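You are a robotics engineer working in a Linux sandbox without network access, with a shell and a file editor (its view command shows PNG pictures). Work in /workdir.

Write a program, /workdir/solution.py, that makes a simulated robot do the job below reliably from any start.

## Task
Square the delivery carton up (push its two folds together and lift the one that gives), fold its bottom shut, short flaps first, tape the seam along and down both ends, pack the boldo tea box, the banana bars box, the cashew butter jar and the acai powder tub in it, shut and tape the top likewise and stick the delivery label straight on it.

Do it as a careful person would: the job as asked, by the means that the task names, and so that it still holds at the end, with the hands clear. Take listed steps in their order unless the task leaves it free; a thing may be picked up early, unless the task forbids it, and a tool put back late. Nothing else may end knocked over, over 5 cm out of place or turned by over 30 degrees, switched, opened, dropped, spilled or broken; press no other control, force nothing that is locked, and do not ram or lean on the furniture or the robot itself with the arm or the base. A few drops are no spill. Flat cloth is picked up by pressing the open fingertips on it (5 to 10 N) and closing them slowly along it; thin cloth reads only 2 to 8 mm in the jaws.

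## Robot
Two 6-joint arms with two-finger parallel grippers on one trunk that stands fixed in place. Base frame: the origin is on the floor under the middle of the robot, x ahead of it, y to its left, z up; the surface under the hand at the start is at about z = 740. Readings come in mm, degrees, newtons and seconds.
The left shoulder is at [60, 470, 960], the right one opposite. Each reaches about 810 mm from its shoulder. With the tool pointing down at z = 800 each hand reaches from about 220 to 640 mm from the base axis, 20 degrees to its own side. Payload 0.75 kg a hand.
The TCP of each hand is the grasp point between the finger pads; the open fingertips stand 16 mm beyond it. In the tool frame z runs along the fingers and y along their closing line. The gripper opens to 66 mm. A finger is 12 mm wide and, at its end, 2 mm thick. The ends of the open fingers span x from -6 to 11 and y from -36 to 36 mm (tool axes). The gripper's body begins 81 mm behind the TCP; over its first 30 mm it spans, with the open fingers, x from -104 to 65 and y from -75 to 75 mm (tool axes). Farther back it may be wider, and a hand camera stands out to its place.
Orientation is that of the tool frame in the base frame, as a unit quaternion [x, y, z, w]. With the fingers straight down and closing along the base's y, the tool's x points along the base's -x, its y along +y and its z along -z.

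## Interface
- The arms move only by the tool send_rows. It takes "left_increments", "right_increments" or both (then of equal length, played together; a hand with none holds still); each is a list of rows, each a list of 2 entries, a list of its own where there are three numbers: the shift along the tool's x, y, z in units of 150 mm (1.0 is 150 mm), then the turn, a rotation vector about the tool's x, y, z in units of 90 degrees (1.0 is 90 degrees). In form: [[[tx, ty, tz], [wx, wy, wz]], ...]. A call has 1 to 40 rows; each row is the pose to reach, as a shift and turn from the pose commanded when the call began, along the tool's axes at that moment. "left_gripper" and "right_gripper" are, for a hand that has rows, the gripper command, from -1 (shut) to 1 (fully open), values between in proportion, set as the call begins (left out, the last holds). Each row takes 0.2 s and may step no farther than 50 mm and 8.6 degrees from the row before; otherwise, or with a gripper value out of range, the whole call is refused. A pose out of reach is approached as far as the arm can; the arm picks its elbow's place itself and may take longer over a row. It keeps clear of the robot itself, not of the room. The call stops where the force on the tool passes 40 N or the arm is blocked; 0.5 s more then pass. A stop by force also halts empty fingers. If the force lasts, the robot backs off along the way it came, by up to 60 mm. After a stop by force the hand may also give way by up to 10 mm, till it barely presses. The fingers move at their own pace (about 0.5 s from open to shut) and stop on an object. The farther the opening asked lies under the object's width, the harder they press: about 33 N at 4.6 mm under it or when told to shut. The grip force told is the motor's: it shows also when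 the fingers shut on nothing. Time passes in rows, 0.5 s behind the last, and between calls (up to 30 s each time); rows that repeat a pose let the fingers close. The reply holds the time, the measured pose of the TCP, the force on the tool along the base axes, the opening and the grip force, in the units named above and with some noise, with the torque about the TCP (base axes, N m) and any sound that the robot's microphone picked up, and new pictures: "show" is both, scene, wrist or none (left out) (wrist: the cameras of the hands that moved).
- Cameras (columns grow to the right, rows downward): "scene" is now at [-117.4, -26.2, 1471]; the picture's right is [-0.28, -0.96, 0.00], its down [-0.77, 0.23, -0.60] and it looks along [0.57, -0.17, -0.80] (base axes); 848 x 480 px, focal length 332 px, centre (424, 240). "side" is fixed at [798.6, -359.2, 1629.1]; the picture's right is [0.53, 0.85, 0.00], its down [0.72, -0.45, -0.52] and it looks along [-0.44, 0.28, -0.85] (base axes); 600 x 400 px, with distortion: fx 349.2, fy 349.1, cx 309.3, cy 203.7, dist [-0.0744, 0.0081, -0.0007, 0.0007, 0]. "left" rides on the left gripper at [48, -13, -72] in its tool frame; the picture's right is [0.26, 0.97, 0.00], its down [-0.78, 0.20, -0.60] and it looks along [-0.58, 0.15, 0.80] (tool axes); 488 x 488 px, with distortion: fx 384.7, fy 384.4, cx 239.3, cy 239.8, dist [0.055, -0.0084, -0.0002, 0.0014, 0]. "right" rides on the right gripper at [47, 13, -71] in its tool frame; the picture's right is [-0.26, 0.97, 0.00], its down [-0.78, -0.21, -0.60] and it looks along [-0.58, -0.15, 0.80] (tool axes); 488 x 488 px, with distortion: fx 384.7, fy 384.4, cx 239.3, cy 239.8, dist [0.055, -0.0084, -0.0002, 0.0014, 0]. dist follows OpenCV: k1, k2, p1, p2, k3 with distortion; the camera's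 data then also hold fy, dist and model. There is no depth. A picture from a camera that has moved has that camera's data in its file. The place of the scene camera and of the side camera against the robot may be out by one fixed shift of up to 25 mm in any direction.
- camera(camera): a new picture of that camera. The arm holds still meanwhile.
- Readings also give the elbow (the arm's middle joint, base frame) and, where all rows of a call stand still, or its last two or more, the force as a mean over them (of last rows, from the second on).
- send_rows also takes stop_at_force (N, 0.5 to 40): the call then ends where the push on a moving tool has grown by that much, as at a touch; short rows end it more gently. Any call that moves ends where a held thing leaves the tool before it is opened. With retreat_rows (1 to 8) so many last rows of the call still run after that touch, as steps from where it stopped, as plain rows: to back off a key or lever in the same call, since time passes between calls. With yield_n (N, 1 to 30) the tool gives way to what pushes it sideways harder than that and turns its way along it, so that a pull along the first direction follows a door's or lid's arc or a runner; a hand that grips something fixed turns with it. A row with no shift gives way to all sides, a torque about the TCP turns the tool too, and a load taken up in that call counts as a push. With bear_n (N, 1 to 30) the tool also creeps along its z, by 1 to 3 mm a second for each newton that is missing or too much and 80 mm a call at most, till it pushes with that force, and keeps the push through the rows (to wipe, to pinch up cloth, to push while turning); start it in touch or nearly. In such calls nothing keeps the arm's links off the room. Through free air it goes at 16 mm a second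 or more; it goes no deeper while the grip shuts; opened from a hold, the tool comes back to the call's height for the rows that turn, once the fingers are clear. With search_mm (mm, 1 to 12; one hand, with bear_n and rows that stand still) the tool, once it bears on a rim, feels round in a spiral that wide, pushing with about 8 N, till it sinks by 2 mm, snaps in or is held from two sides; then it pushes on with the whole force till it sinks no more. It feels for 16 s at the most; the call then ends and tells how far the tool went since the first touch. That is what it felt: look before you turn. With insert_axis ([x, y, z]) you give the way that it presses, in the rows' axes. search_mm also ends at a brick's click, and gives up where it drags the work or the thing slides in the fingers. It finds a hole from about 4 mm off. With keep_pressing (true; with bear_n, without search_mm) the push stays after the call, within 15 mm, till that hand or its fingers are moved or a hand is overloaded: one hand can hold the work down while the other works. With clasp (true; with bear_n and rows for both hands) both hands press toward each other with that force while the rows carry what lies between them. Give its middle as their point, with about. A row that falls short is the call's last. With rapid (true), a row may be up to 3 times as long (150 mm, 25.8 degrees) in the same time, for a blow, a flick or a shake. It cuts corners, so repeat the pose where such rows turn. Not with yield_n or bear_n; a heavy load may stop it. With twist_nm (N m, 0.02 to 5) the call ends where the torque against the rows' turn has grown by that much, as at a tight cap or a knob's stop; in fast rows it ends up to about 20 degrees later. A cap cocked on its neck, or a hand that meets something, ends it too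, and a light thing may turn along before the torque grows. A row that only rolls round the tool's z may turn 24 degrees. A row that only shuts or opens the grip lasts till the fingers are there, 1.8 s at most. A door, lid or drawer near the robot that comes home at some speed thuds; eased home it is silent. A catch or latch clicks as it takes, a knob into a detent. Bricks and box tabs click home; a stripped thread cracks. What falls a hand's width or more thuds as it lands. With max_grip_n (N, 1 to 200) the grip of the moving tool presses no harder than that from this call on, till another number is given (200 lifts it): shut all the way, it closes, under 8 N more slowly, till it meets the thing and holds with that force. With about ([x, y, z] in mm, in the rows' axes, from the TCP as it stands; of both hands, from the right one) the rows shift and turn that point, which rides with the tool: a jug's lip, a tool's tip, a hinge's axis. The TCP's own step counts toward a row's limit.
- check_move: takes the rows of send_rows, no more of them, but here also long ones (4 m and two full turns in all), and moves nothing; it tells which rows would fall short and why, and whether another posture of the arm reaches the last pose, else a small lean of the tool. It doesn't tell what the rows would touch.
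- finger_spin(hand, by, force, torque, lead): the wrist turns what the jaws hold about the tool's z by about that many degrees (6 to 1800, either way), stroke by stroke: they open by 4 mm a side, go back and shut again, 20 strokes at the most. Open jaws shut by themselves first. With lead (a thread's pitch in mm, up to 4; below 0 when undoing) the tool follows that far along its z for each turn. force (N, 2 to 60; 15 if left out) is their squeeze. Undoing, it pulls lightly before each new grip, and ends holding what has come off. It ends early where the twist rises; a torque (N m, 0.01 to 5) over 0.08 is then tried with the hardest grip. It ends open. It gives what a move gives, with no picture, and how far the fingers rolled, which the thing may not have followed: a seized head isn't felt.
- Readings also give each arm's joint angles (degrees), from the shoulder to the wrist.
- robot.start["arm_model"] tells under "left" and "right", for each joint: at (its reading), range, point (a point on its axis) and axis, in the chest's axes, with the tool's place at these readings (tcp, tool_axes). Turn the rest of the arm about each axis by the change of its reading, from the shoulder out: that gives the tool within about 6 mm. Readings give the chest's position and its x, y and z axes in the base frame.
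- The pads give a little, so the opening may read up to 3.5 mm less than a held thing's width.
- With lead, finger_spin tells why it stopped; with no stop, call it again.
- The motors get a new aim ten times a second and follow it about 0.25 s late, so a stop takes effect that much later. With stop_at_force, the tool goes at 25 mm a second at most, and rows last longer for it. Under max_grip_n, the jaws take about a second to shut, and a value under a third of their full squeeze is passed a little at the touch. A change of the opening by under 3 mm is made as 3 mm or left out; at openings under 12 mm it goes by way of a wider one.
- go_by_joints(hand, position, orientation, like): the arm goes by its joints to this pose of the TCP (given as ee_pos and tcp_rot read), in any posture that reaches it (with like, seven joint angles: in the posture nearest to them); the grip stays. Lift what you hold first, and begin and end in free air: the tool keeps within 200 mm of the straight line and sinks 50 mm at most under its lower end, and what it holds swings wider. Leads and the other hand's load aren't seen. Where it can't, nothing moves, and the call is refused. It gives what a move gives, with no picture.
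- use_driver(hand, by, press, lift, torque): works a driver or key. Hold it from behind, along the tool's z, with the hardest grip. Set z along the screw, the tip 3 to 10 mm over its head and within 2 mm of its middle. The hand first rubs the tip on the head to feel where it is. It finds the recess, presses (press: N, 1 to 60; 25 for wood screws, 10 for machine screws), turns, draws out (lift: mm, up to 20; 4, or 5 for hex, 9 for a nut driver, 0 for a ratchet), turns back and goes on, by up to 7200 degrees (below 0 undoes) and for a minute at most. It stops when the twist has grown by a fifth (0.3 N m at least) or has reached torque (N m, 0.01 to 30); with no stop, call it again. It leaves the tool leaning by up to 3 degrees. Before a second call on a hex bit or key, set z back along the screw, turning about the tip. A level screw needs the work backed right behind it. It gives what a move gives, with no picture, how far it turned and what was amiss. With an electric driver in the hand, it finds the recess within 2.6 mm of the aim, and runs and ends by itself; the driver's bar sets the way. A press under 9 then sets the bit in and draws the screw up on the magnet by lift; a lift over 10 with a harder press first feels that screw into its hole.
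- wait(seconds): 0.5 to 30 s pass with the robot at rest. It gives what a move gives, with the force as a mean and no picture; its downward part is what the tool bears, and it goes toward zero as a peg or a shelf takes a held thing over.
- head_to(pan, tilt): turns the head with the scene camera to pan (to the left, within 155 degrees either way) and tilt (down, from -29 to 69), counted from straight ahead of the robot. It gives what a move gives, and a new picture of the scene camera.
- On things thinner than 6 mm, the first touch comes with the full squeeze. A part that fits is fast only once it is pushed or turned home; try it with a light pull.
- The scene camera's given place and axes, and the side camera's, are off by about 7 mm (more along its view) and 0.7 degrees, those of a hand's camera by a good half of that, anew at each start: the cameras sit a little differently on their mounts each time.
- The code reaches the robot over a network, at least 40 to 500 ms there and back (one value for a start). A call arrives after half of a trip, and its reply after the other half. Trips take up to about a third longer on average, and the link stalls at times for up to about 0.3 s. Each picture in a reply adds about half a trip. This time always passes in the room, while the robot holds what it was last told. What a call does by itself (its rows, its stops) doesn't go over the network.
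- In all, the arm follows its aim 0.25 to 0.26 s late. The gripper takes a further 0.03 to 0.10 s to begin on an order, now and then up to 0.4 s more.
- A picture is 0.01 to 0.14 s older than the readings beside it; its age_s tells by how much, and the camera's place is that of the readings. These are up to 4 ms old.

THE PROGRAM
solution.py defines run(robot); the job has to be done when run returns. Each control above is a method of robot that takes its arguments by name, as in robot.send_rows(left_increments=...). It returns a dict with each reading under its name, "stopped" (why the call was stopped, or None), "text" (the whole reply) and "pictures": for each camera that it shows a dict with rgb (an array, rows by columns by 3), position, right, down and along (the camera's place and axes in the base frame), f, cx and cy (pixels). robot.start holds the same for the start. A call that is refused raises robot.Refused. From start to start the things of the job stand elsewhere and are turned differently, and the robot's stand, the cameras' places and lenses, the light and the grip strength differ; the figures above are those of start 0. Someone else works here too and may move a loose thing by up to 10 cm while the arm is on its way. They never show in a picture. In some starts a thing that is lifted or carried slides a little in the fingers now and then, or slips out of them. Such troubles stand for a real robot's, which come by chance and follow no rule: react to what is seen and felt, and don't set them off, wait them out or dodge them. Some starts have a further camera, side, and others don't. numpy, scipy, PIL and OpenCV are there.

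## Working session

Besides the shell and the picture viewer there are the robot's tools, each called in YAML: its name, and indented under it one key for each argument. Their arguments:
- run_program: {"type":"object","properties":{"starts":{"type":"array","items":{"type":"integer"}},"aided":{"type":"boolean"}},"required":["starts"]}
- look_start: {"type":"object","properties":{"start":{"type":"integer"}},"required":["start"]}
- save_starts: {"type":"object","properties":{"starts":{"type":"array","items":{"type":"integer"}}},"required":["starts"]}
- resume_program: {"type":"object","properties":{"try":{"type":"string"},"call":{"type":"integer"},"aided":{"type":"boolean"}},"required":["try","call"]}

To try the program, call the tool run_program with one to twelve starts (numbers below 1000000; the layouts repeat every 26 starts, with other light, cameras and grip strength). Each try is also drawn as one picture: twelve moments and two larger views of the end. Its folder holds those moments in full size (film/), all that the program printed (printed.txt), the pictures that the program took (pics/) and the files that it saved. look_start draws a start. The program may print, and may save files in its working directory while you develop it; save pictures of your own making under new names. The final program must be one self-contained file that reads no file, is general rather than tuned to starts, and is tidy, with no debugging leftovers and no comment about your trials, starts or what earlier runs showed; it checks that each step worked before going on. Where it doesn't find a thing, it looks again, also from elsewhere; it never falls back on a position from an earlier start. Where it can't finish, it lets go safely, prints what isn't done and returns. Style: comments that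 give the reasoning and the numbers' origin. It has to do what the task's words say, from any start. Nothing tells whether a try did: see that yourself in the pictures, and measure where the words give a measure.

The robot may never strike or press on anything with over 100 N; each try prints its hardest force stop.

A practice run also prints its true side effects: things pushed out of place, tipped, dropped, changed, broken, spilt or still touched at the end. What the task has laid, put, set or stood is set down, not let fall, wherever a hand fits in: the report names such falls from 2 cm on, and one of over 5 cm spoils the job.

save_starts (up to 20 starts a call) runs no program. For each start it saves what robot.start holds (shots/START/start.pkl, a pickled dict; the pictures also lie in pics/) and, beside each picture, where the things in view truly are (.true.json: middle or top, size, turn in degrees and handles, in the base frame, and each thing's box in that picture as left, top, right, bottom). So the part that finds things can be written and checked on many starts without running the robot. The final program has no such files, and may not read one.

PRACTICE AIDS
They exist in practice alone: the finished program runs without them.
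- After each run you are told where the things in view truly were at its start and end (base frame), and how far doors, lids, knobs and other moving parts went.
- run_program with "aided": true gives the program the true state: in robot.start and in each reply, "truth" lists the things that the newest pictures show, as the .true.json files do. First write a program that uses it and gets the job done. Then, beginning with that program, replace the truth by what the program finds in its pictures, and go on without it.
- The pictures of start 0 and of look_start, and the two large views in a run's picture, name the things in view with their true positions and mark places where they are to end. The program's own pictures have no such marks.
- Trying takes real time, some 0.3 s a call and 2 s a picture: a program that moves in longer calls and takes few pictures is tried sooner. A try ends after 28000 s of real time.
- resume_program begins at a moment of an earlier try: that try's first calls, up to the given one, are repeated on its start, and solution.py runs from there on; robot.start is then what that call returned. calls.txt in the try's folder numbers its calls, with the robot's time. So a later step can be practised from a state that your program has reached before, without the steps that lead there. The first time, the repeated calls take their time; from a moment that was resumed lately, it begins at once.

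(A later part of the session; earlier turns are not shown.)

```bash
cd /workdir && cat src/45_ways.py src/50_bench.py
```

```text
# ---------------------------------------------------------- the hands' ways
# Each function gives the ways in which a hand might do one piece of work, the
# best liked first. The fingers grip only with their pads and their very ends;
# their backs slide. So whatever is pushed is pushed against the other hand or
# down on the table.
def flat_left_ways():
    """Shut fingertips on the table, against the end of the flat carton's lower layer."""
    for yaw, flip in options((0, 10, -10, 20, 30), (0, 180)):
        def at(x, z):
            return tip_at(vec(x, 0, z), leaning(rot_z(yaw) @ X, 44, flip))
        yield dict(over=leg(at(-125, 40)), touch=leg(at(-125, 12), at(-125, -1), push=-6 * Z),
                   meet=leg(at(-112, 1), pace=4), squeeze=leg(push=28 * X), start=leg(push=28 * X),
                   rise=leg(push=14 * X, pace=18), stand=leg(push=6 * X, pace=18),
                   away=leg(at(-140, 40), at(-200, 130), pace=35))


def flat_right_ways(high=0.0):
    """The lower of the fingertips, open by 50, against the far fold at the height of its crease.

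    Pushed on that line the carton's middle bulges, and the tip lifts the fold along its arc.
    """
    for lean, flip in options((42, 38, 48), (0, 180)):
        def at(corner, lean, out=0, up=0):
            R = leaning(-X, lean)
            fold = vec(LONG / 2 + 1 + SHORT * cos(corner) + out, 0, 2.3 + SHORT * sin(corner) + up + high)
            return tip_at(fold + 26 * R[:, 1], R @ rot_z(flip))
        yield dict(over=leg(at(FLAT, lean, 15, 35)),
                   touch=leg(at(FLAT, lean, 15, 5), at(FLAT, lean, 15, -9), push=-6 * Z),
                   level=leg(at(FLAT, lean, 12), at(FLAT, lean, 5), pace=5), meet=leg(at(FLAT, lean), pace=4),
                   squeeze=leg(at(FLAT, lean), at(FLAT, lean), push=-28 * X),
                   start=leg(at(6, lean), at(16, lean), at(24, lean), pace=6, push=-28 * X),
                   rise=leg(at(34, lean - 2), at(45, 36), pace=18, push=(-13, 0, -4)),
                   stand=leg(at(60, 30), at(80, 20), pace=18, push=(-5, 0, -3)),
                   hold=leg(at(85, 0, 0, 2), pace=8, push=-8 * Z))


def overfold_ways():
    """Both fingertips on the upper wall take it past square, to 134 degrees; it then springs back to about 90."""
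    for tilt, flip in options((0, 6, 10), (0, 180)):
        def at(corner, up=0):
            R = leaning(-X, tilt * (corner - 90) / 44, flip)
            return tip_at(vec(LONG / 2 - 29 + SHORT * cos(corner), 0, 5 + SHORT * sin(corner) + up + 26 * abs(R[2, 1])), R)
        yield dict(past=leg(*map(at, (90, 100, 115, 128, 134)), pace=15, push=-6 * Z),
                   back=leg(*map(at, (120, 105, 90)), pace=12, push=-4 * Z),
                   ease=leg(at(90, 10), pace=2), away=leg(at(90, 35), pace=20))


def tip_up_path(carton, goal):
    """Poses of the lying carton's middle on the way to standing bottom up at a goal (place, yaw)."""
    p, R = compose(carton.pose, lying_middle(carton.state[4]))
    end, yaw = goal[:3] - Z * HIGH / 2, wrap(goal[3] - carton.state[3] + 90, 180) - 90
    # The lift lets the flaps' corners, 150 mm from the middle, swing past the table.
    steps = ((0, 0, p[2] - end[2]), (0, 0, -16), (30, 0, 39), (60, 0.2, 49), (90, 0.5, 39), (90, 1, 29), (89, 1, 0))
    return [(np.r_[(p + (end - p) * tip / 90)[:2], end[2] + up], rot_z(yaw * share) @ R @ rot_x(-tip))
            for tip, share, up in steps]


def tip_up_ways(path, corner):
    """A pinch on the upper bottom flap, 42 mm deep, carries the empty carton."""
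    pinch = rot_z(corner) @ X * SHORT / 2 + vec(0, BOARD / 2, HIGH / 2 + 34)
    for yaw, flip in options((20, 10, 30, 0, 40, -10), (0, 180)):
        def at(out=0, dip=6):
            return tip_at(pinch + out * Z, tool(rot_y(yaw) @ rot_x(-dip) @ -Z, Y) @ rot_z(flip))
        carried = [compose(pose, at()) for pose in path]
        yield dict(over=leg(compose(path[0], at(60, 20))), pinch=leg(carried[0], pace=20),
                   carry=leg(*carried[1:-1], pace=25), down=leg(carried[-1], pace=8),
                   away=leg(shifted(carried[-1], 60 * Z), pace=30))


def steer_ways(path, depth):
    """A pinch on an upright long flap, so deep, slides the standing carton along a path of poses."""
    for side, lean, along, roll in options((-1,), (0, 15, 28, -15), (0, -25), (90, -90)):
        def at(pose, up):
            return compose(pose, tip_at(vec(along, side * (SHORT + BOARD) / 2, FLAP - depth + up), leaning(X, lean, roll)))
        yield dict(over=leg(at(path[0], depth + 20)), pinch=leg(at(path[0], 0), pace=20),
                   slide=leg(*(at(pose, 3) for pose in path[1:]), pace=12), away=leg(at(path[-1], depth + 20), pace=30))


def short_flap_legs(at, inward):
    """From outside a short flap to lying on it; at(angle, radius, off) gives the poses."""
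    return dict(over=leg(at(0, 56, 25)), near=leg(at(0, 56, 10), pace=20),
                tip=leg(at(0, 56), at(15, 56), at(30, 56), push=3 * inward),
                lean=leg(at(48, 54), at(65, 52), push=3 * inward - 5 * Z),
                flat=leg(at(80, 50), at(92, 48), push=-7.5 * Z))


def fold_left_ways():
    """Wide open, astride the left flap: the inner finger folds the near flap and keeps it down.

    Rolling about that fingertip, the outer finger then creases the left flap over both short ones.
    """
    for lean, yaw, flip in options((55, 48, 62), (15, 25, 5, 33), (0, 180)):
        def at(p, finger, roll=0, tilt=0):
            R = rot_x(-tilt) @ leaning(rot_z(-yaw) @ X, lean, 90)
            across = np.sign(R[1, 1]) * (R @ rot_z(roll))[:, 1]
            return tip_at(p - finger * across * WIDE / 2, R @ rot_z(roll + flip))

        def short(angle, radius, off=0, roll=0, tilt=0, aside=0):
            crease = vec(-LONG / 2, SIDE + 7 - WIDE * cos(yaw) + aside, -BOARD)
            return at(crease + rot_y(angle) @ vec(-BOARD - 4 - off, 0, radius), -1, roll, tilt)

        def long(angle, radius, along, roll, off=3):
            return at(vec(along, SHORT / 2, 0) + rot_x(angle) @ vec(0, BOARD + off, radius), 1, roll)
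        yield dict(short_flap_legs(short, X),
                   roll=leg(*(short(92, 46, 0, roll) for roll in (30, 45)), push=(0, -3, -7)),
                   roll_on=leg(*(short(92, 46, 0, roll) for roll in (60, 72, 84)), push=(0, -5, -9)),
                   cross=leg(long(45, 62, -20, 55), long(55, 60, -30, 25), push=(0, -5, -7)),
                   crease=leg(long(72, 58, -38, 10), long(90, 56, -40, 0, 4), push=(0, -1, -18)),
                   brace=leg(long(65, 58, -45, 0), long(35, 60, -50, 0, 8), short(88, 40, aside=3),
                             short(100, 38, tilt=9, aside=-4), pace=15),
                   tip_right=leg(push=(0, -4, -10)), lean_right=leg(push=(0, -3, -10)), flat_right=leg(),
                   away=leg(*(shifted(short(100, 38, tilt=9), by) for by in ((-10, 6, 20), (-70, 6, 70))), pace=20))


def fold_far_ways():
    """Shut fingertips fold the far flap, in line with the left hand's push so that the carton does not turn."""
    for tilt, lean in options((20, 12, 26), (8, 0, 15)):
        def at(angle, radius, off=0):
            return tip_at(vec(LONG / 2, 14, -BOARD) + rot_y(-angle) @ vec(BOARD + 2 + off, 0, radius),
                          rot_x(tilt + 10 * cos(angle)) @ leaning(X, lean * cos(angle)))
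        R = rot_x(20) @ leaning(X, 0)
        yield dict(short_flap_legs(at, -X),
                   away=leg(tip_at(vec(62, 14, 50), R), tip_at(vec(55, 0, 85), rot_x(8) @ R), pace=20))


def brace_ways():
    """Wide open, astride the right flap: the inner finger holds the far flap down, the outer one backs the wall."""
    for lean, tilt, flip in options((0, 12, 22, 32), (3, 8), (0, 180)):
        def at(angle, radius, up=0, out=6):
            crease = vec(LONG / 2, WIDE / 2 - SIDE - out, up - BOARD - WIDE / 2 * sin(tilt) + 5 * sin(lean))
            return tip_at(crease + rot_y(-angle) @ vec(BOARD + 3 * cos(angle), 0, radius),
                          rot_x(tilt) @ leaning(X, lean, 90 + flip))
        poses = [at(50, 52, 60), at(50, 52, 10), at(70, 50), at(90, 48), at(93, 48, 0, 1)]
        yield dict(over=leg(poses[0]), hold=leg(*poses[1:], pace=13, push=-8 * Z), away=leg(*poses[::-1], pace=25))


def fold_right_ways():
    """Open by 52, the lower finger folds the right flap; the upper one ends just over its free edge."""
    for lean, yaw, flip in options((45, 52, 38), (0, -12, 12), (0, 180)):
        R, end = leaning(rot_z(yaw) @ Y, lean), 54 * cos(lean) * cos(yaw) - BOARD - 1

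        def at(angle, off=0):
            radius = min(62, (end + 4.5 * cos(angle)) / max(sin(angle), 0.1))
            on = vec(-60, -SHORT / 2, 0) + rot_x(-angle) @ vec(0, -BOARD - 1 - off, radius)
            return tip_at(on - 27 * R[:, 1], R @ rot_z(flip))
        yield dict(over=leg(at(0, 25)), tip_right=leg(at(0), at(15), at(30), push=5 * Y),
                   lean_right=leg(at(45), at(60), push=(0, 5, -8)), flat_right=leg(at(75), at(90), push=-18 * Z),
                   away=leg(shifted(at(90), -90 * R[:, 2]), pace=20))


def on_top(along, across, up, yaw, lean):
    return tip_at(vec(along, across, BOARD / 2 + 4 + up), leaning(rot_z(-yaw) @ X, lean, 90))


def hold_shut_ways():
    """Wide open, a fingertip on each long flap: pressed so hard, the table's friction bears the gun's push too."""
    for yaw, lean, along in options((15, 25, 5, 33), (52, 58, 45), (-25, -40)):
        yield dict(over=leg(on_top(along, 0, 75, yaw, lean)), near=leg(on_top(along, 0, 58, yaw, lean)),
                   press=leg(on_top(along, 0, 0, yaw, lean), push=-32 * Z),
                   away=leg(on_top(along, 0, 45, yaw, lean), on_top(-50, 130, 60, 60, 45), pace=25))


def hold_down_ways():
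    """Wide open, near the top's middle and out of the gun's way; an edge would buckle."""
    for across, along, yaw, lean in options((15, 28), (-25, -10, 0), (50, 60, 70, 40), (45, 52, 58)):
        yield dict(over=leg(on_top(along, across, 30, yaw, lean)),
                   press=leg(on_top(along, across, 0, yaw, lean), push=-24 * Z),
                   away=leg(on_top(along, across, 30, yaw, lean), pace=20))


def tape_legs(grip):
    """Up the far wall, along the seam toward the robot and down the near wall; grip is the gun's pose in the hand.

    The tape sticks from about 5 N on. The blade meets a wall once the handle stands 34 degrees off it.
    """
    def at(along, up, handle, push_along=0.0, push_up=0.0):
        axes = np.column_stack([rot_y(handle) @ X, rot_y(handle) @ Z, -Y])
        push = vec(push_along, 0, push_up)
        # The arm gives 1.3 mm a newton along the seam and 0.8 upward, its wrist 9 degrees a N m.
        twist = (np.cross(axes @ ROLLER, push) + np.cross(axes @ GUN_MIDDLE, 9.81 * GUN_KG * Z))[1] / 1000
        place = vec(along, 0, BOARD / 2 + up) - axes @ ROLLER + push * (1.3, 0, 0.8)
        return compose((place, rot_y(9 * twist) @ axes), inverse(grip))

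    def cut(handle, down):
        blade = (rot_y(handle) @ rot_x(90) @ (BLADE - ROLLER))[0]
        return leg(at(-END - max(ROLLER_R, blade), -52 - down, handle, 4), pace=6)
    r, wall = ROLLER_R, END + ROLLER_R
    return dict(
        over=leg(at(wall + 15, 30, 93)), behind=leg(at(wall + 15, -55, 93), pace=25),
        stick=leg(at(wall, -58, 93), at(wall, -58, 91, -7), pace=8),
        climb=leg(at(wall, -8, 91, -7), pace=6),
        mount=leg(at(END + 10, 5, 91, -5.6), at(END + 2, 12, 92, -3), at(98, 14, 93, -2, -1), pace=5),
        begin=leg(at(85, r, 95, -1, -8), at(50, r, 97, 0, -14)), run=leg(at(-70, r, 99, 0, -14), pace=12),
        dip=leg(*(at(-70 - 30 * t, r, 95 - 66 * t, -1, -7) for t in np.linspace(0, 1, 7)), pace=25),
        dismount=leg(at(-END, r, 28, -1, -4), at(-END - 12, 11, 27, -1), at(-END - 18, 0, 25),
                     at(-END - 16, -8, 25, 0, -1), pace=6),
        lean=leg(at(-wall, -9, 25, 7, -1), pace=6),
        descend=leg(at(-wall, -25, 25, 7, -1), at(-wall, -42, 29, 7, -1), pace=6),
        cut0=cut(36, -4), cut1=cut(46, 0), cut2=cut(58, 0), cut3=cut(66, 0), cut4=cut(66, 12),
        away=leg(at(-END - 50, -55, 62), at(-END - 50, 60, 62), pace=20))


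def turn_over_path(carton, goal, sense):
    """Poses of the middle while the carton turns half round the base's y, to end at a goal (place, yaw)."""
    start, end = carton.state[:3] - Z * HIGH / 2, goal[:3] - Z * HIGH / 2
    top = end[2] + 160  # the flaps' corners lie 190 mm from the middle
    steps = [(0, start[2]), (0, start[2] + 25), *((t, top) for t in np.linspace(0.1, 1, 7)), (1, end[2] + 25), (1, end[2])]
    return [(t, (np.r_[(start + (end - start) * t)[:2], z],
                 rot_y(180 * t * sense) @ rot_z(carton.state[3] * (1 - t) - goal[3] * t))) for t, z in steps]


def clasp_ways(path, hand):
    """Each hand, wide open, takes an upright edge between its fingertips; the two edges lie diagonally opposite."""
    for first, last, flip in options((0, -12, 12, -24, 24), (0, -12, 12, -24, 24), (0, 180)):
        def at(t, pose, off=0):
            line = rot_z(45 + first + (last - first) * t) @ X
            R = turn(line * (15 - 35 * t)) @ tool(np.cross(line, Z), line) @ rot_z(flip)
            notch = tip_at(vec(-END, SIDE, -12) + line * (1, -1, 0) * WIDE / 2 - off * R[:, 2], R)
            return compose((pose[0], pose[1] @ rot_z(0 if hand == "left" else 180)), notch)
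        yield dict(over=leg(at(*path[0], 45)), meet=leg(at(*path[0])), turn=leg(*(at(*step) for step in path)),
                   away=leg(at(*path[-1]), at(*path[-1], 45)))


def bearing(hand, p):
    """The yaw of the way from a hand's shoulder to a place; leaning that way, the hand reaches farthest."""
    return atan2(*(p[:2] - SHOULDER[hand][:2])[::-1])


def pick_ways(good, hand, lean, depth, ahead=0, rolls=(-90, 90)):
    """The fingers close level across a good's width, their tips so deep under its top."""
    yaw = wrap(bearing(hand, good.state) - good.state[3])
    yaws = yaw + vec(0, 20, -20, 40, -40, 60, -60, 85, -85) if good.round else (0, 180) if abs(yaw) < 90 else (180, 0)
    for roll, yaw in itertools.product(rolls, yaws):
        toward = rot_z(yaw) @ X
        grasp = tip_at(toward * ahead + Z * (good.size[2] - depth), leaning(toward, lean, roll))
        yield dict(over=leg(shifted(grasp, (depth + 35) * Z)), down=leg(grasp, pace=20),
                   up=leg(shifted(grasp, 45 * Z), pace=20))


def put_legs(pose, lift):
    return dict(over=leg(shifted(pose, 35 * Z)), down=leg(shifted(pose, 12 * Z), pose, pace=8),
                up=leg(shifted(pose, lift * Z), pace=25))


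# How a good is gripped and where it goes, along and across the seam. The boxes
# stand across the two ends and the pots between them. The hand's rail is nearly
# as long as the carton, so it stays over the middle: a box goes in tilted, lands
# on its inner edge and rocks flat. Pitch and lean keep the camera off the long flaps.
Berth = namedtuple("Berth", "depth ahead lean pitch tilt along across")


def berth_pose(good, berth):
    """The good's pose in the carton's frame as it is let go, just on the short flaps that are its floor."""
    floor = vec(berth.along, berth.across, BOARD - HIGH)
    if good.round:
        return floor - 2 * Z, rot_z(90 * np.sign(berth.across))
    outward = np.sign(berth.along)
    tilted = rot_x(berth.pitch) @ rot_y(-berth.tilt * outward)
    corner = vec(outward * good.size[1], good.size[0], 0) / 2
    return floor - corner * Y + tilted @ corner, tilted @ rot_z(90)


LABEL_PINCH = 14.0           # how far the fingers take the label's end
LABEL_PLACE = vec(0, 35, 0)  # as the leaflet has it: in the middle of one flap, its edge on the seam


def label_pick_ways():
    """Nearly level fingers take the end that overhangs the feeder, and lift the label off."""
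    for lean, yaw, flip in options((72, 66), (0,), (0, 180)):
        pinch = tip_at(LABEL_AT - X * (LABEL[0] / 2 - LABEL_PINCH), leaning(rot_z(yaw) @ X, lean, flip))
        yield dict(over=leg(shifted(pinch, -35 * X)), down=leg(pinch, pace=12), up=leg(shifted(pinch, 100 * Z)))


def label_lay_legs(R, along):
    """The label hangs 50 mm; its far end touches first, and the fingers (axes R) come down on an arc about that."""
    free = LABEL[0] - LABEL_PINCH

    def at(z, steeper=0, back=0):
        x = LABEL[0] / 2 - np.sqrt(free ** 2 - min(z, 51) ** 2) - back
        return tip_at(LABEL_PLACE + vec(along + x, 0, BOARD + z), rot_y(steeper) @ R)
    return dict(over=leg(at(75)), lay=leg(at(52), at(40), at(28, 2), at(15, 5), at(3, 8), pace=6),
                peel=leg(at(4, 8, 12), at(10, 8, 35), pace=4), away=leg(at(50, 8, 70), pace=25))


def label_rub_ways():
    """Leaning fingertips, open by 46, hold the label's far end down and then slide along it."""
    for lean, roll in options((-25, -18, 25), (90, -90)):
        def at(along, up=0):
            return tip_at(LABEL_PLACE + vec(along, 0, BOARD + 2 + up), leaning(X, lean, roll))
        yield dict(over=leg(at(42, 35)), press=leg(at(42), push=-20 * Z), rub=leg(at(-50), push=-14 * Z),
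                   away=leg(at(-50, 40), pace=20))


# -------------------------------------------------------- seeing and handling
SURE = 0.3  # a match from which on a thing counts as seen; a wrong place gives up to 0.2


def mark_step(thing):
    """A spacing that gives some hundred marks on a thing's edges."""
    return max(max(part.half) for part in thing.parts) / 10 + 2


class Bench(Room):
    """The robot at the table, with its cameras."""

    def __init__(self, robot):
        super().__init__(robot)
        self.errors = None
        self.whites = {}
        self.table = Thing("table", table_shape, (-20, 20))

    def shoot(self, camera):
        picture = self.call("camera", camera=camera)["pictures"][camera]
        return View(camera, picture, *({hand: read(hand) for hand in HANDS} for read in (self.read_joints, self.opening)))

    def develop(self, view):
        view.correct(self.errors)
        view.white = self.whites.get(view.name, view.white)
        for hand in HANDS:
            view.cover(arm_spheres(hand, view.joints[hand] + self.arms[hand].zero, view.openings[hand]))
        return view

    def look(self, *cameras):
        return [self.develop(self.shoot(camera)) for camera in cameras]

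    def calibrate(self):
        """Look at the table from many postures, and learn from that where the joints and cameras truly are."""
        # Till the things are found, the arms keep above the goods and short of the table's far half.
        unknown = Thing("unknown", lambda: [block((700, 0, 40), (1800, 3000, 80)), block((790, -150, 150), (400, 1000, 280))])
        unknown.state = vec(0, 0, TABLE, 0)
        self.things = [unknown]
        for hand in HANDS:
            self.arms[hand].q = self.joints(hand)
        for hand in HANDS:
            self.take_charge(hand)
        self.park(*HANDS)
        self.call("head_to", pan=-10, tilt=48)
        views = []
        for hand in HANDS:
            for q in TOUR[hand]:
                self.travel(Stand(hand, vec(*q)))
                views.append(self.shoot(hand))
            self.park(hand)
        views.insert(0, self.shoot("scene"))
        self.errors, _ = calibrate(views)
        for hand, arm in self.arms.items():
            arm.q, arm.zero = arm.q - arm.zero + self.errors[hand][:6], self.errors[hand][:6]
        self.things = []
        ahead = cells_round((520, -130), (150, 550), 10) @ np.eye(2, 3) + TABLE * Z
        tones = [look_up(view.tones, view.project(ahead))[view.shows(ahead)] for view in map(self.develop, views)]
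        for camera in DOUBT:  # the brighter half of what lies ahead is bare table
            seen = np.vstack([some for some, view in zip(tones, views) if view.name == camera])
            self.whites[camera] = np.median(seen[seen[:, 0] >= np.median(seen[:, 0])], 0)
        return list(map(self.develop, views))

    def take_charge(self, hand):
        """Rows count from the pose last commanded; a small joint move makes that a known one."""
        self.swing(hand, self.joints(hand) - vec(0, 2, 1, 0, 0, 0))

    def screens(self, thing):
        """The parts that may hide a thing."""
        carried = [placed(self.load(hand), self.pose(hand)) for hand in self.held if self.held[hand][0] is not thing]
        return sum(carried, self.obstacles((thing, "table")))

    def refit(self, thing, views, starts=None, rise=0):
        """Correct a thing's state, from the best of some guesses, if it does show there. Rise: its height's doubt."""
        others, step = self.screens(thing), mark_step(thing)
        doubt = np.r_[6, 6, rise, 4 * (np.ptp(thing.yaws) > 1), thing.loose]
        found = []
        for start in starts or [thing.state]:
            state = fit(thing.at, start, doubt, views, others, step)
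            edges, colour = match(views, thing.at(state), others, step)[0], paint(views[0], thing.at(state))[0]
            if edges >= SURE and colour >= 0.2:
                found.append((edges + 0.5 * colour, state))
        if found:
            thing.state = max(found, key=lambda one: one[0])[1]
        return bool(found)

    def search(self, thing, view, cells=None, yaws=None):
        """Seek a thing in a view at some places, else all over the table, within a range of yaws."""
        parts = thing.at(thing.state * np.r_[0, 0, 1, 0, np.ones(len(thing.loose))])
        if cells is None:
            cells = cells_round(self.table.state[:2], (480, 720), 8)
            free = gaps_to(np.c_[cells, np.full(len(cells), self.top + 30)], self.screens(thing)) > 5
            cells = cells[free & (self.inside_table(cells) > -20)]
            core = min((part for part in parts if part.colour), key=lambda part: (not part.round, norm(part.middle[:2])))
            spots = cells[np.argsort(-paint(view, [core], (cells - core.middle[:2]) @ np.eye(2, 3)))[:1500]]
            cells = cells[cdist(cells, spots).min(1) <= norm(core.middle[:2]) + 1]
        reach = max(norm(part.middle[:2]) + max(part.half) for part in parts)
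        yaws = np.arange(*(yaws or thing.yaws), atan2(14, reach))
        guesses = sweep(thing.at, thing.state, view, self.screens(thing), 2 * mark_step(thing), cells, yaws)
        return bool(guesses) and self.refit(thing, [view], guesses)

    def inside_table(self, points):
        """How far inside the table's edges points lie."""
        p, R = self.table.pose
        return (self.table.parts[0].half[:2] - np.abs((points[..., :2] - p[:2]) @ R[:2, :2])).min(-1)

    def follow(self, thing, within=24):
        """See where a thing has got to that a hand has worked on."""
        view, = self.look("scene")
        yaws = thing.state[3] + np.clip(thing.yaws - np.mean(thing.yaws), -within / 2, within / 2)
        if not self.search(thing, view, cells_round(thing.state[:2], within, 4), tuple(yaws)):
            raise Trouble(f"the {thing.name} is not where it should be")
        return view

    def watch(self, hand, eyes, target):
        """A picture of a place by a hand's camera, from one of some points."""
        picture = self.robot.start["pictures"][hand]
        p, R = vec(*self.robot.start[hand + "_ee_pos"]), Rotation.from_quat(self.robot.start[hand + "_tcp_rot"]).as_matrix()
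        mount = inverse(compose(inverse((p, R)), (vec(*picture["position"]), tool(picture["along"], R[:, 1]))))
        poses = [compose((eye, tool(target - eye, Y + 0.01 * X) @ rot_z(roll)), mount)
                 for eye in eyes for roll in range(0, 360, 30)]
        self.travel(self.choose(hand, (dict(over=leg(pose)) for pose in poses), least=ROOMY, enough=ROOMY))
        return self.look(hand)[0]

    def find(self, *things):
        """Seek things with the arms out of the way; where the head's camera fails, the hands' look from above."""
        self.park(*(hand for hand in HANDS if not self.arms[hand].push.any()))
        view, = self.look("scene")
        lost = [thing for thing in things if not self.refit(thing, [view])]
        self.things = [thing for thing in self.things if thing not in lost]
        for hand, y in ((None, 0), ("left", 250), ("left", 0), ("right", -250), ("right", -550)):
            if hand and lost and not self.arms[hand].push.any():
                eyes = [vec(x, (y + SHOULDER[hand][1]) / 2, 1200) for x in (380, 300)]
                view = self.watch(hand, eyes, vec(480, y, self.top))
                self.park(hand)
            for thing in list(lost):
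                if self.search(thing, view):
                    lost.remove(thing)
                    self.things.append(thing)
        self.things += lost
        if lost:
            raise Trouble("not to be found: " + ", ".join(thing.name for thing in lost))

    def reach(self, *ways):
        """Travel to where ways begin and look once more, for someone may have moved their thing meanwhile."""
        thing, hands = ways[0].thing, [way.hand for way in ways]
        self.travel(*ways)
        if not self.refit(thing, self.look("scene", *hands)):
            raise Trouble(f"the {thing.name} has been moved")
        self.do("over", *ways)
        self.settle(*hands)

    def take(self, way, width, force, kg):
        """Grip a way's thing and lift it."""
        hand, thing = way.hand, way.thing
        self.reach(way)
        self.do("down", way)
        self.grip(rows=6, force=force, **{hand: 0})
        if abs(self.opening(hand) - width) > 7:
            raise Trouble(f"the fingers missed the {thing.name}")
        self.things.remove(thing)
        self.held[hand] = thing, inverse(way.legs["down"].poses[-1])
        self.arms[hand].load = kg
        self.do("up", way)

    def let_go(self, hand, opening):
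        thing, grip = self.held.pop(hand)
        p, R = compose(self.pose(hand), grip)
        thing.state = vec(*p[:2], thing.state[2], atan2(R[1, 0], R[0, 0]))
        self.things.append(thing)
        self.arms[hand].load = 0.0
        self.grip(**{hand: opening})

    def set_down(self, way):
        self.travel(Stand(way.hand, way.start))
        self.settle(way.hand)
        self.do("down", way)
        self.let_go(way.hand, way.opening)
        self.do("up", way)

    def check_grip(self, hand, doubt):
        """Measure how a thing sits in the fingers; doubt: of its shift and turn, along its own axes."""
        thing, grip = self.held[hand]
        pose, parts = compose(self.pose(hand), grip), thing.shape()
        views, others, step = self.look("scene", hand), self.screens(thing), mark_step(thing)

        def shape(x):
            return placed(parts, compose(pose, (x[:3], turn(x[3:]))))
        # It slips mostly by turning about the line between the pads.
        fits = [fit(shape, doubt * vec(0, 0, 0, 0, k, 0), doubt, views, others, step) for k in (0, 1, 2, -1)]
        matches = [match(views, shape(x), others, step)[0] for x in fits]
        if max(matches) < SURE:
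            raise Trouble(f"the {thing.name} has slipped in the fingers")
        x = fits[np.argmax(matches)]
        self.held[hand] = thing, compose(grip, (x[:3], turn(x[3:])))
        return self.held[hand][1]
```

```bash
cd /workdir && cat src/60_job.py
```

```text
# ------------------------------------------------------------------- the job
# Where the carton stands (y, and the seam's yaw), from the arms' lengths: for
# folding and taping both hands reach it there, for packing the right one reaches
# down into it. It stands as near as x = 430, or as the table's edge allows.
FOLDING, PACKING, TURNED = (-135, -27), (-280, -27), (-220, 35)
NEAREST = 430.0
GENTLE = 24.0  # N of grip that hold the goods and leave a light box whole
GUN_GRASP = np.zeros(3), np.diag([1.0, -1, -1])  # this way round the wrist's roll is in mid-range while taping


class Job(Bench):
    def __init__(self, robot):
        super().__init__(robot)
        self.carton = Thing("carton", lying_carton, (-145, -35), (0,))
        self.gun = Thing("tape gun", gun_shape)
        self.feeder = Thing("label feeder", feeder_shape)
        self.leaflet = Thing("leaflet", leaflet_shape, (-45, 45))
        self.berths = {Good("boldo tea box", (100, 50, 60), "green"): Berth(20, 20, 13, 8, 16, -46, 16),
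                       Good("banana bars box", (100, 45, 42), "yellow"): Berth(16, 20, 9, 12, 12, 36, 16),
                       Good("cashew butter jar", (54, 54, 66), "brown", 25): Berth(17, 0, 22, 0, 0, -4, -37),
                       Good("acai powder tub", (52, 52, 75), "purple", 24.4): Berth(22, 0, 22, 0, 0, -4, 37)}
        self.loose_goods = list(self.berths)
        self.gun_home = None

    # -- getting ready
    def survey(self):
        """Calibrate, and find everything."""
        views = self.calibrate()
        self.table.state = vec(0, 0, TABLE, 0)
        if not self.search(self.table, views[0], cells_round((640, -180), (150, 250), 10)):
            raise Trouble("the table's edges do not show")
        things = [self.carton, self.leaflet, self.gun, self.feeder, *self.loose_goods]
        for thing in things:
            thing.state = np.r_[0, 0, TABLE + GUN_HALF * (thing is self.gun), 0, [FLAT] * len(thing.loose)]
            if self.search(thing, views[0]):
                self.things.append(thing)
        self.find(*things)
        self.refit(self.carton, views, rise=8)
        self.refit(self.carton, views, rise=8)
        self.top = self.carton.state[2]
        for thing in things[1:]:
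            thing.state[2] += self.top - TABLE
            self.refit(thing, views, rise=2)

    def station(self, y, yaw, z=None):
        """A state for the standing carton, with a corner at most 10 mm over the table's edge."""
        corners = np.array([rot_z(yaw) @ vec(-END, side * SIDE, 0) for side in (-1, 1)])
        x = next((x for x in np.arange(NEAREST, 520, 5) if self.inside_table(corners + (x, y, 0)).min() > -10), 520)
        return vec(x, y, self.carton.state[2] if z is None else z, yaw)

    # -- moving goods about
    def shift(self, good, hand, spots, suits):
        """Set a good down at the first of some spots that is free and suits; tells whether there is one."""
        opening, depth = min(WIDE, good.size[1] + 16), min(28, good.size[2] - 18)
        others = self.obstacles((good, "table"))
        spots = np.c_[spots, np.full(len(spots), good.state[2])]
        spots = spots[(self.inside_table(spots) > 45) & (gaps_to(spots + 8 * Z, others) > good.size[1] / 2 + 28)]

        def put_ways(grasp):
            held_at = atan2(grasp[1][1, 2], grasp[1][0, 2])
            for spot, yaw in itertools.product(spots, (0, -25, 25)):
                state = np.r_[spot, bearing(hand, spot) + yaw - held_at]
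                spheres = filling(good.at(state))
                if self.inside_table(spheres).min() > 27 and gap_between(spheres, others) > 25 and suits(state):
                    yield put_legs(compose((spot, rot_z(state[3])), grasp), depth + 25)

        for lean in (45, 30, 58, 15):
            try:
                pick = self.choose(hand, pick_ways(good, hand, lean, depth), good, opening, (good,))
                ways = itertools.islice(put_ways(pick.legs["down"].poses[0]), 60)
                put = self.choose(hand, ways, None, opening, (good,), least=8)
            except Trouble:
                continue
            self.take(pick, good.size[1] - 2, GENTLE, 0.1)
            self.set_down(put)
            self.find(good)
            return True
        return False

    def bring(self, good, hand, to, can_take):
        """One hand sets a good down where the other can take it."""
        def suits(state):
            before, good.state = good.state, state
            try:
                return bool(can_take())
            except Trouble:
                return False
            finally:
                good.state = before
        spots = cells_round((420, 0), (200, 160), 20)
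        return self.shift(good, hand, spots[np.argsort(np.linalg.norm(spots - SHOULDER[to][:2], axis=1))], suits)

    def make_room(self, *swept, but=None):
        """Set the goods aside that stand within some spheres."""
        spheres = np.vstack(swept)
        spheres = spheres[spheres[:, 2] - spheres[:, 3] < self.top + 110]
        spots = cells_round((420, 280), (200, 260), 20)
        spots = spots[np.argsort(np.linalg.norm(spots - (420, 480), axis=1))]
        for _ in range(8):
            goods = [good for good in self.loose_goods
                     if good is not but and len(spheres) and gap_between(spheres, good.parts) < 14]
            if not goods:
                return
            self.park(*HANDS)
            goods.sort(key=lambda good: -good.state[1])
            if not any(self.shift(good, "left", spots, lambda state: gap_between(spheres, good.at(state)) > 30)
                       for good in goods) and not any(
                    self.bring(good, "right", "left", lambda: self.choose(
                        "left", pick_ways(good, "left", 45, 24), good, WIDE, (good,), least=8)) for good in goods):
                break
        raise Trouble("the goods leave no room to work")

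    def plan(self, hand, ways, thing=None, opening=None, skip=(), **limits):
        """Choose a way, if need be one from which goods have to be set aside first."""
        ways = list(ways)
        try:
            return self.choose(hand, ways, thing, opening, skip, **limits)
        except Trouble:
            return self.choose(hand, ways, thing, opening, (*skip, *self.loose_goods), **limits)

    # -- squaring up
    def squaring_ways(self):
        skip = (self.carton, "table", *HANDS)
        return (self.plan("left", flat_left_ways(), self.carton, 0, skip, least=10),
                self.plan("right", flat_right_ways(), self.carton, 50, skip, least=10))

    def drag(self):
        """Slide the flat carton, by two fingertips pressed on it, to where both hands reach its folds."""
        carton, start = self.carton, self.carton.state.copy()
        fixed = self.obstacles((carton, "table", "stand", *self.loose_goods))
        room = min(10, gap_between(filling(carton.parts), fixed) - 3)
        for y, yaw, ahead in options((-160, -135, -190, -110), (-90, -98, -82), (0, -25, 25)):
            x = max(NEAREST, NEAREST + 105 - self.inside_table(vec(NEAREST, y - 40))) + ahead
            carton.state = goal = vec(x, y, start[2], yaw, FLAT)
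            swept = np.vstack([filling(carton.at(state)) for state in np.linspace(start, goal, 6)[1:]])
            try:
                if gap_between(swept, fixed) > room:
                    ways = list(map(self.swept, self.squaring_ways()))
                    break
            except Trouble:
                pass
            finally:
                carton.state = start.copy()
        else:
            raise Trouble("there is no place to square the carton up")
        self.make_room(swept, *ways)
        for _ in range(4):
            off = goal - carton.state
            if norm(off[:2]) < 15 and abs(off[3]) < 6:
                return
            frames = [(state[:3], rot_z(state[3])) for state in np.linspace(carton.state, goal, 5)]

            def legs(x, yaw):
                on = [compose(frame, tip_at(vec(x, 0, 10), leaning(rot_z(yaw) @ Y, 0))) for frame in frames]
                return dict(over=leg(shifted(on[0], 35 * Z)), slide=leg(*on, pace=12, push=-16 * Z),
                            away=leg(shifted(on[-1], 35 * Z), pace=20))
            way = self.choose("right", (legs(*one) for one in options((85, 120, 160, 200), (0, 180))), None, WIDE,
                              (carton, "table"))
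            self.travel(way)
            self.confirm(carton)
            self.do("slide away", way)
            carton.state = goal.copy()
            self.park("right")
            self.follow(carton, 60)

    def confirm(self, thing):
        """Make sure that no one has moved a thing since it was last seen."""
        before = thing.state.copy()
        if not self.refit(thing, self.look("scene")) or norm(thing.state[:2] - before[:2]) > 6:
            raise Trouble(f"the {thing.name} has been moved")

    def touch_down(self, way, height):
        """How much higher than thought the table is under a hand whose fingertips' middle then stands so high."""
        self.do("touch", way)
        p, R = self.pose(way.hand)
        return (p + TIP * R[:, 2])[2] - way.frame[0][2] - height * abs(R[2, 1])

    def span(self):
        """How far apart the left fingertips and the lower right one are."""
        (a, A), (b, B) = map(self.pose, HANDS)
        return norm(a + TIP * A[:, 2] - (b + TIP * B[:, 2] - 26 * np.sign(B[2, 1]) * B[:, 1]))

    def square(self):
        """Push the folds together and lift the right one; then take the walls past square so that they stay."""
        carton = self.carton
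        self.drag()
        left, right = self.squaring_ways()
        self.make_room(self.swept(left), self.swept(right))
        self.reach(left, right)
        self.do("touch", left)
        high = self.touch_down(right, 27)
        for again in (0, -1.5, 1.5, 0):
            right = self.choose("right", (legs for legs in flat_right_ways(high + again)
                                          if np.allclose(legs["over"].poses[0][1], right.legs["over"].poses[0][1])),
                                carton, 50, (carton, "table", *HANDS), least=0)
            self.do("level", right)
            self.settle("right", within=0.7)
            self.do("meet squeeze", left, right)
            before = self.span()
            self.do("start", left, right)
            if self.span() < before - 3:  # opened by 24 degrees, the folds are 8 mm nearer
                break
            self.do("meet", left, right)
        else:
            raise Trouble("the flat carton does not open")
        self.do("rise stand", left, right)
        self.do("hold", right)
        self.do("away", left)
        carton.state[4], carton.loose = 85, (6,)
        self.park("left")
        self.follow(carton, 16)
        R = self.arms["right"].aim[1]
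        legs = min(overfold_ways(), key=lambda legs: norm(turn_of(R.T @ carton.pose[1] @ legs["past"].poses[0][1])))
        over = Way("right", legs, carton)
        self.do("past", over)
        self.call("wait", seconds=10)  # the creases set in about that time
        self.do("back ease away", over)
        carton.state[4] = 87
        self.follow(carton, 16)
        if abs(carton.state[4] - 90) > 14:
            raise Trouble("the carton does not stay square")

    def stand_up(self):
        """Stand the carton bottom up where it is to be folded."""
        carton = self.carton
        goal = self.station(*FOLDING, self.top + FLAP + HIGH)
        path = tip_up_path(carton, goal)
        way = self.plan("right", tip_up_ways(path, carton.state[4]), None, 40, (carton,))
        self.make_room(self.swept(way), *(filling(placed(carton_parts((0,) * 4, 0, 90), pose)) for pose in path))
        self.travel(way)
        self.confirm(carton)
        self.do("pinch", way)
        self.pinch()
        self.do("carry down", way)
        self.grip(right=40)
        self.do("away", way)
        carton.shape, carton.yaws, carton.loose = standing_carton, (-100, 80), (5, 5, 5, 5, 0)
        carton.state = np.r_[goal, np.zeros(5)]
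        self.follow(carton, 32)

    def pinch(self):
        self.grip(rows=4, right=0)
        if not 1 < self.opening("right") < 9:
            raise Trouble("the fingers missed the flap")

    def steer(self, y, yaw, depth=40):
        """Slide the open carton to a station."""
        carton, goal = self.carton, self.station(y, yaw)
        for _ in range(3):
            off = goal - carton.state[:4]
            if norm(off[:2]) < 18 and abs(off[3]) < 6:
                return
            states = np.linspace(carton.state, np.r_[goal, carton.state[4:]], 5)
            way = self.plan("right", steer_ways([(state[:3], rot_z(state[3])) for state in states], depth), None, 36, (carton,))
            self.make_room(self.swept(way), *(filling(carton.at(state)) for state in states))
            self.travel(way)
            self.confirm(carton)
            self.do("pinch", way)
            self.pinch()
            self.do("slide", way)
            self.grip(right=36)
            self.do("away", way)
            carton.state = states[-1]
            self.follow(carton, 40)

    # -- shutting an end
    def see_flaps(self, *expected):
        self.carton.state[4:8] = expected
        self.follow(self.carton, 20)

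    def shut(self):
        """Fold the upper end's flaps in, the short ones first. They spring half open again, but stay in order."""
        carton = self.carton
        self.steer(*FOLDING, 40 if self.loose_goods else 64)
        left = self.plan("left", fold_left_ways(), carton, WIDE, (carton, "right"))
        far = self.plan("right", fold_far_ways(), carton, 0, (FAR, "left"))
        self.make_room(self.swept(left), self.swept(far))
        self.reach(left, far)
        self.do("near", left, far)
        self.settle(*HANDS)
        self.do("tip lean flat", left, far)
        self.do("away", far)
        self.see_flaps(50, 0, 90, 0)
        brace = self.choose("right", brace_ways(), carton, WIDE, (carton,))
        self.travel(brace)
        self.do("hold", brace)
        self.do("roll roll_on cross crease", left)
        self.call("wait", seconds=4)
        self.do("brace", left)
        self.do("away", brace)
        self.see_flaps(85, 42, 90, 0)
        right = self.choose("right", fold_right_ways(), carton, 52, (carton, "left"))
        self.travel(right)
        self.do("tip_right lean_right flat_right", left, right)
        self.do("away", left)
        self.call("wait", seconds=2)
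        self.do("away", right)
        self.see_flaps(85, 47, 85, 47)

    # -- taping
    def take_gun(self):
        def legs():
            yield dict(over=leg(shifted(GUN_GRASP, 75 * Z)), down=leg(GUN_GRASP, pace=20),
                       up=leg(shifted(GUN_GRASP, 8 * Z), shifted(GUN_GRASP, 20 * Z), shifted(GUN_GRASP, 60 * Z), pace=14))
        self.take(self.choose("right", legs(), self.gun, 45, (self.gun, "table")), 20, 200, GUN_KG)
        self.gun_home = self.gun.pose

    def put_gun_back(self):
        legs = put_legs(shifted(compose(self.gun_home, inverse(self.held["right"][1])), Z), 75)
        self.set_down(self.choose("right", [legs], None, 45, ("table",), least=-20))

    def tape(self):
        """Hold the long flaps down and run one strip from the far wall over the seam down the near wall."""
        carton = self.carton
        hold = self.plan("left", hold_shut_ways(), carton, WIDE, (carton, "right"))
        self.park("right")
        self.reach(hold)
        self.do("near press", hold)
        if self.miss("left")[2] > 8:
            raise Trouble("the flaps do not shut")
        self.see_flaps(90, 90, 90, 90)
        self.find(self.gun)
        self.take_gun()
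        self.travel(self.choose("right", [tape_legs(inverse(GUN_GRASP))], carton, None, (carton, "left"), least=-10))
        gun = Way("right", tape_legs(self.check_grip("right", vec(3, 1, 3, 1, 4, 1))), carton)
        self.do("behind", gun)
        self.settle("right")
        self.heard = []
        self.do("stick climb mount begin", gun)
        self.do("away", hold)  # from here on the roller keeps the flaps down
        self.do("run dip", gun)
        down = self.choose("left", hold_down_ways(), carton, WIDE, (carton,))
        self.travel(down)
        self.do("press", down)
        self.do("dismount lean descend", gun)
        for cut in range(5):
            if "snap" not in self.heard:
                self.do(f"cut{cut}", gun)
        self.do("away", gun)
        self.do("away", down)
        self.park("left")
        self.put_gun_back()
        self.follow(carton)

    # -- packing
    def turn_over(self):
        """Clasp the carton between both hands and turn it onto its bottom."""
        carton = self.carton
        skip = (carton, *HANDS)
        for y, yaw, sense in options((0, -40, -80), (0, -15), (1, -1)):
            goal = self.station(TURNED[0] + y, TURNED[1] + yaw, self.top + BOARD + HIGH)
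            path = turn_over_path(carton, goal, sense)
            swept = np.vstack([filling(placed(carton_parts((90,) * 4, 0, 90), pose)) for _, pose in path])
            try:
                if gap_between(swept, self.obstacles((carton, "table", *self.loose_goods))) > 10:
                    ways = [self.plan(hand, clasp_ways(path, hand), None, WIDE, skip) for hand in HANDS]
                    break
            except Trouble:
                pass
        else:
            raise Trouble("the hands have no room to turn the carton over")
        self.make_room(swept, *map(self.swept, ways))
        self.travel(*ways)
        self.confirm(carton)
        self.settle(*HANDS)
        self.do("meet", *ways)
        left, right = (way.poses("turn") for way in ways)
        for first, last, pace in ((0, 1, 8), (1, 2, 8), (2, 4, 25), (4, 6, 25), (6, 9, 25), (9, 10, 25), (10, 11, 6)):
            clasp = 14 * unit(right[last - 1][0] - left[last - 1][0])
            self.move(dict(left=left[first:last], right=right[first:last]), pace, push=dict(left=clasp, right=-clasp))
        self.do("away", *ways)
        carton.state = np.r_[goal, 0, 0, 0, 0, 90]
        self.park(*HANDS)
        self.follow(carton, 40)

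    def pack(self, good):
        """The right hand lowers a good into the carton; the left one first brings it within its reach."""
        carton, berth, opening = self.carton, self.berths[good], min(WIDE, good.size[1] + 16)
        self.steer(*PACKING)

        def pick():
            return self.choose("right", pick_ways(good, "right", berth.lean, berth.depth, berth.ahead, (-90,)),
                               good, opening, (good, "left"), least=6)
        try:
            pick()
        except Trouble:
            self.park("right")
            if not self.bring(good, "left", "right", pick):
                way = self.plan("left", pick_ways(good, "left", 45, 24), good, opening, (good,))
                self.make_room(self.swept(way), but=good)
                self.bring(good, "left", "right", pick)
        self.take(pick(), good.size[1] - 2, GENTLE, 0.1)
        end = compose(berth_pose(good, berth), tip_at(vec(berth.ahead, 0, good.size[2] - berth.depth), leaning(X, berth.lean, -90)))
        legs = dict(over=leg(shifted(end, 198 * Z)), near=leg(shifted(end, 80 * Z), pace=25), down=leg(end, pace=12),
                    up=leg(shifted(end, 50 * Z), pace=15), away=leg(shifted(end, 170 * Z), pace=35))
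        way = self.choose("right", [legs], carton, None, (carton,))
        self.reach(way)
        self.do("near", way)
        self.settle("right")
        self.do("down", way)
        self.let_go("right", good.size[1] + 10)
        self.things.remove(good)
        self.loose_goods.remove(good)
        self.do("up away", way)
        self.follow(carton)

    # -- the label
    def label(self):
        """The left hand lays the label on; the right one holds it while the left peels its fingers off, and rubs it."""
        carton = self.carton
        pick = self.choose("left", label_pick_ways(), self.feeder, 24, (self.feeder,))
        self.reach(pick)
        self.do("down", pick)
        self.grip(left=0)
        self.do("up", pick)
        pinch = pick.legs["down"].poses[0]
        hanging = [block(LABEL_AT - 28 * Z, (100, 76, 56))]
        self.held["left"] = Thing("label", lambda: hanging), inverse(pinch)
        lay = self.choose("left", [label_lay_legs(pinch[1], 0)], carton, None, (carton,))
        self.reach(lay)
        self.do("lay", lay)
        del self.held["left"]
        rub = self.choose("right", label_rub_ways(), carton, 46, (carton, "left"))
        self.travel(rub)
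        self.do("press", rub)
        self.grip(left=14)
        self.do("peel away", lay)
        self.park("left")
        self.do("rub away", rub)
        self.park("right")

    def stages(self):
        packing = [(f"pack the {good.name}", lambda good=good: self.pack(good)) for good in self.berths]
        return [("find the things", self.survey), ("square the carton up", self.square), ("stand it bottom up", self.stand_up),
                ("shut the bottom", self.shut), ("tape the bottom", self.tape), ("turn the carton over", self.turn_over),
                *packing, ("shut the top", self.shut), ("tape the top", self.tape), ("stick the label on", self.label)]


def run(robot):
    job = Job(robot)
    for name, stage in job.stages():
        stage()
```

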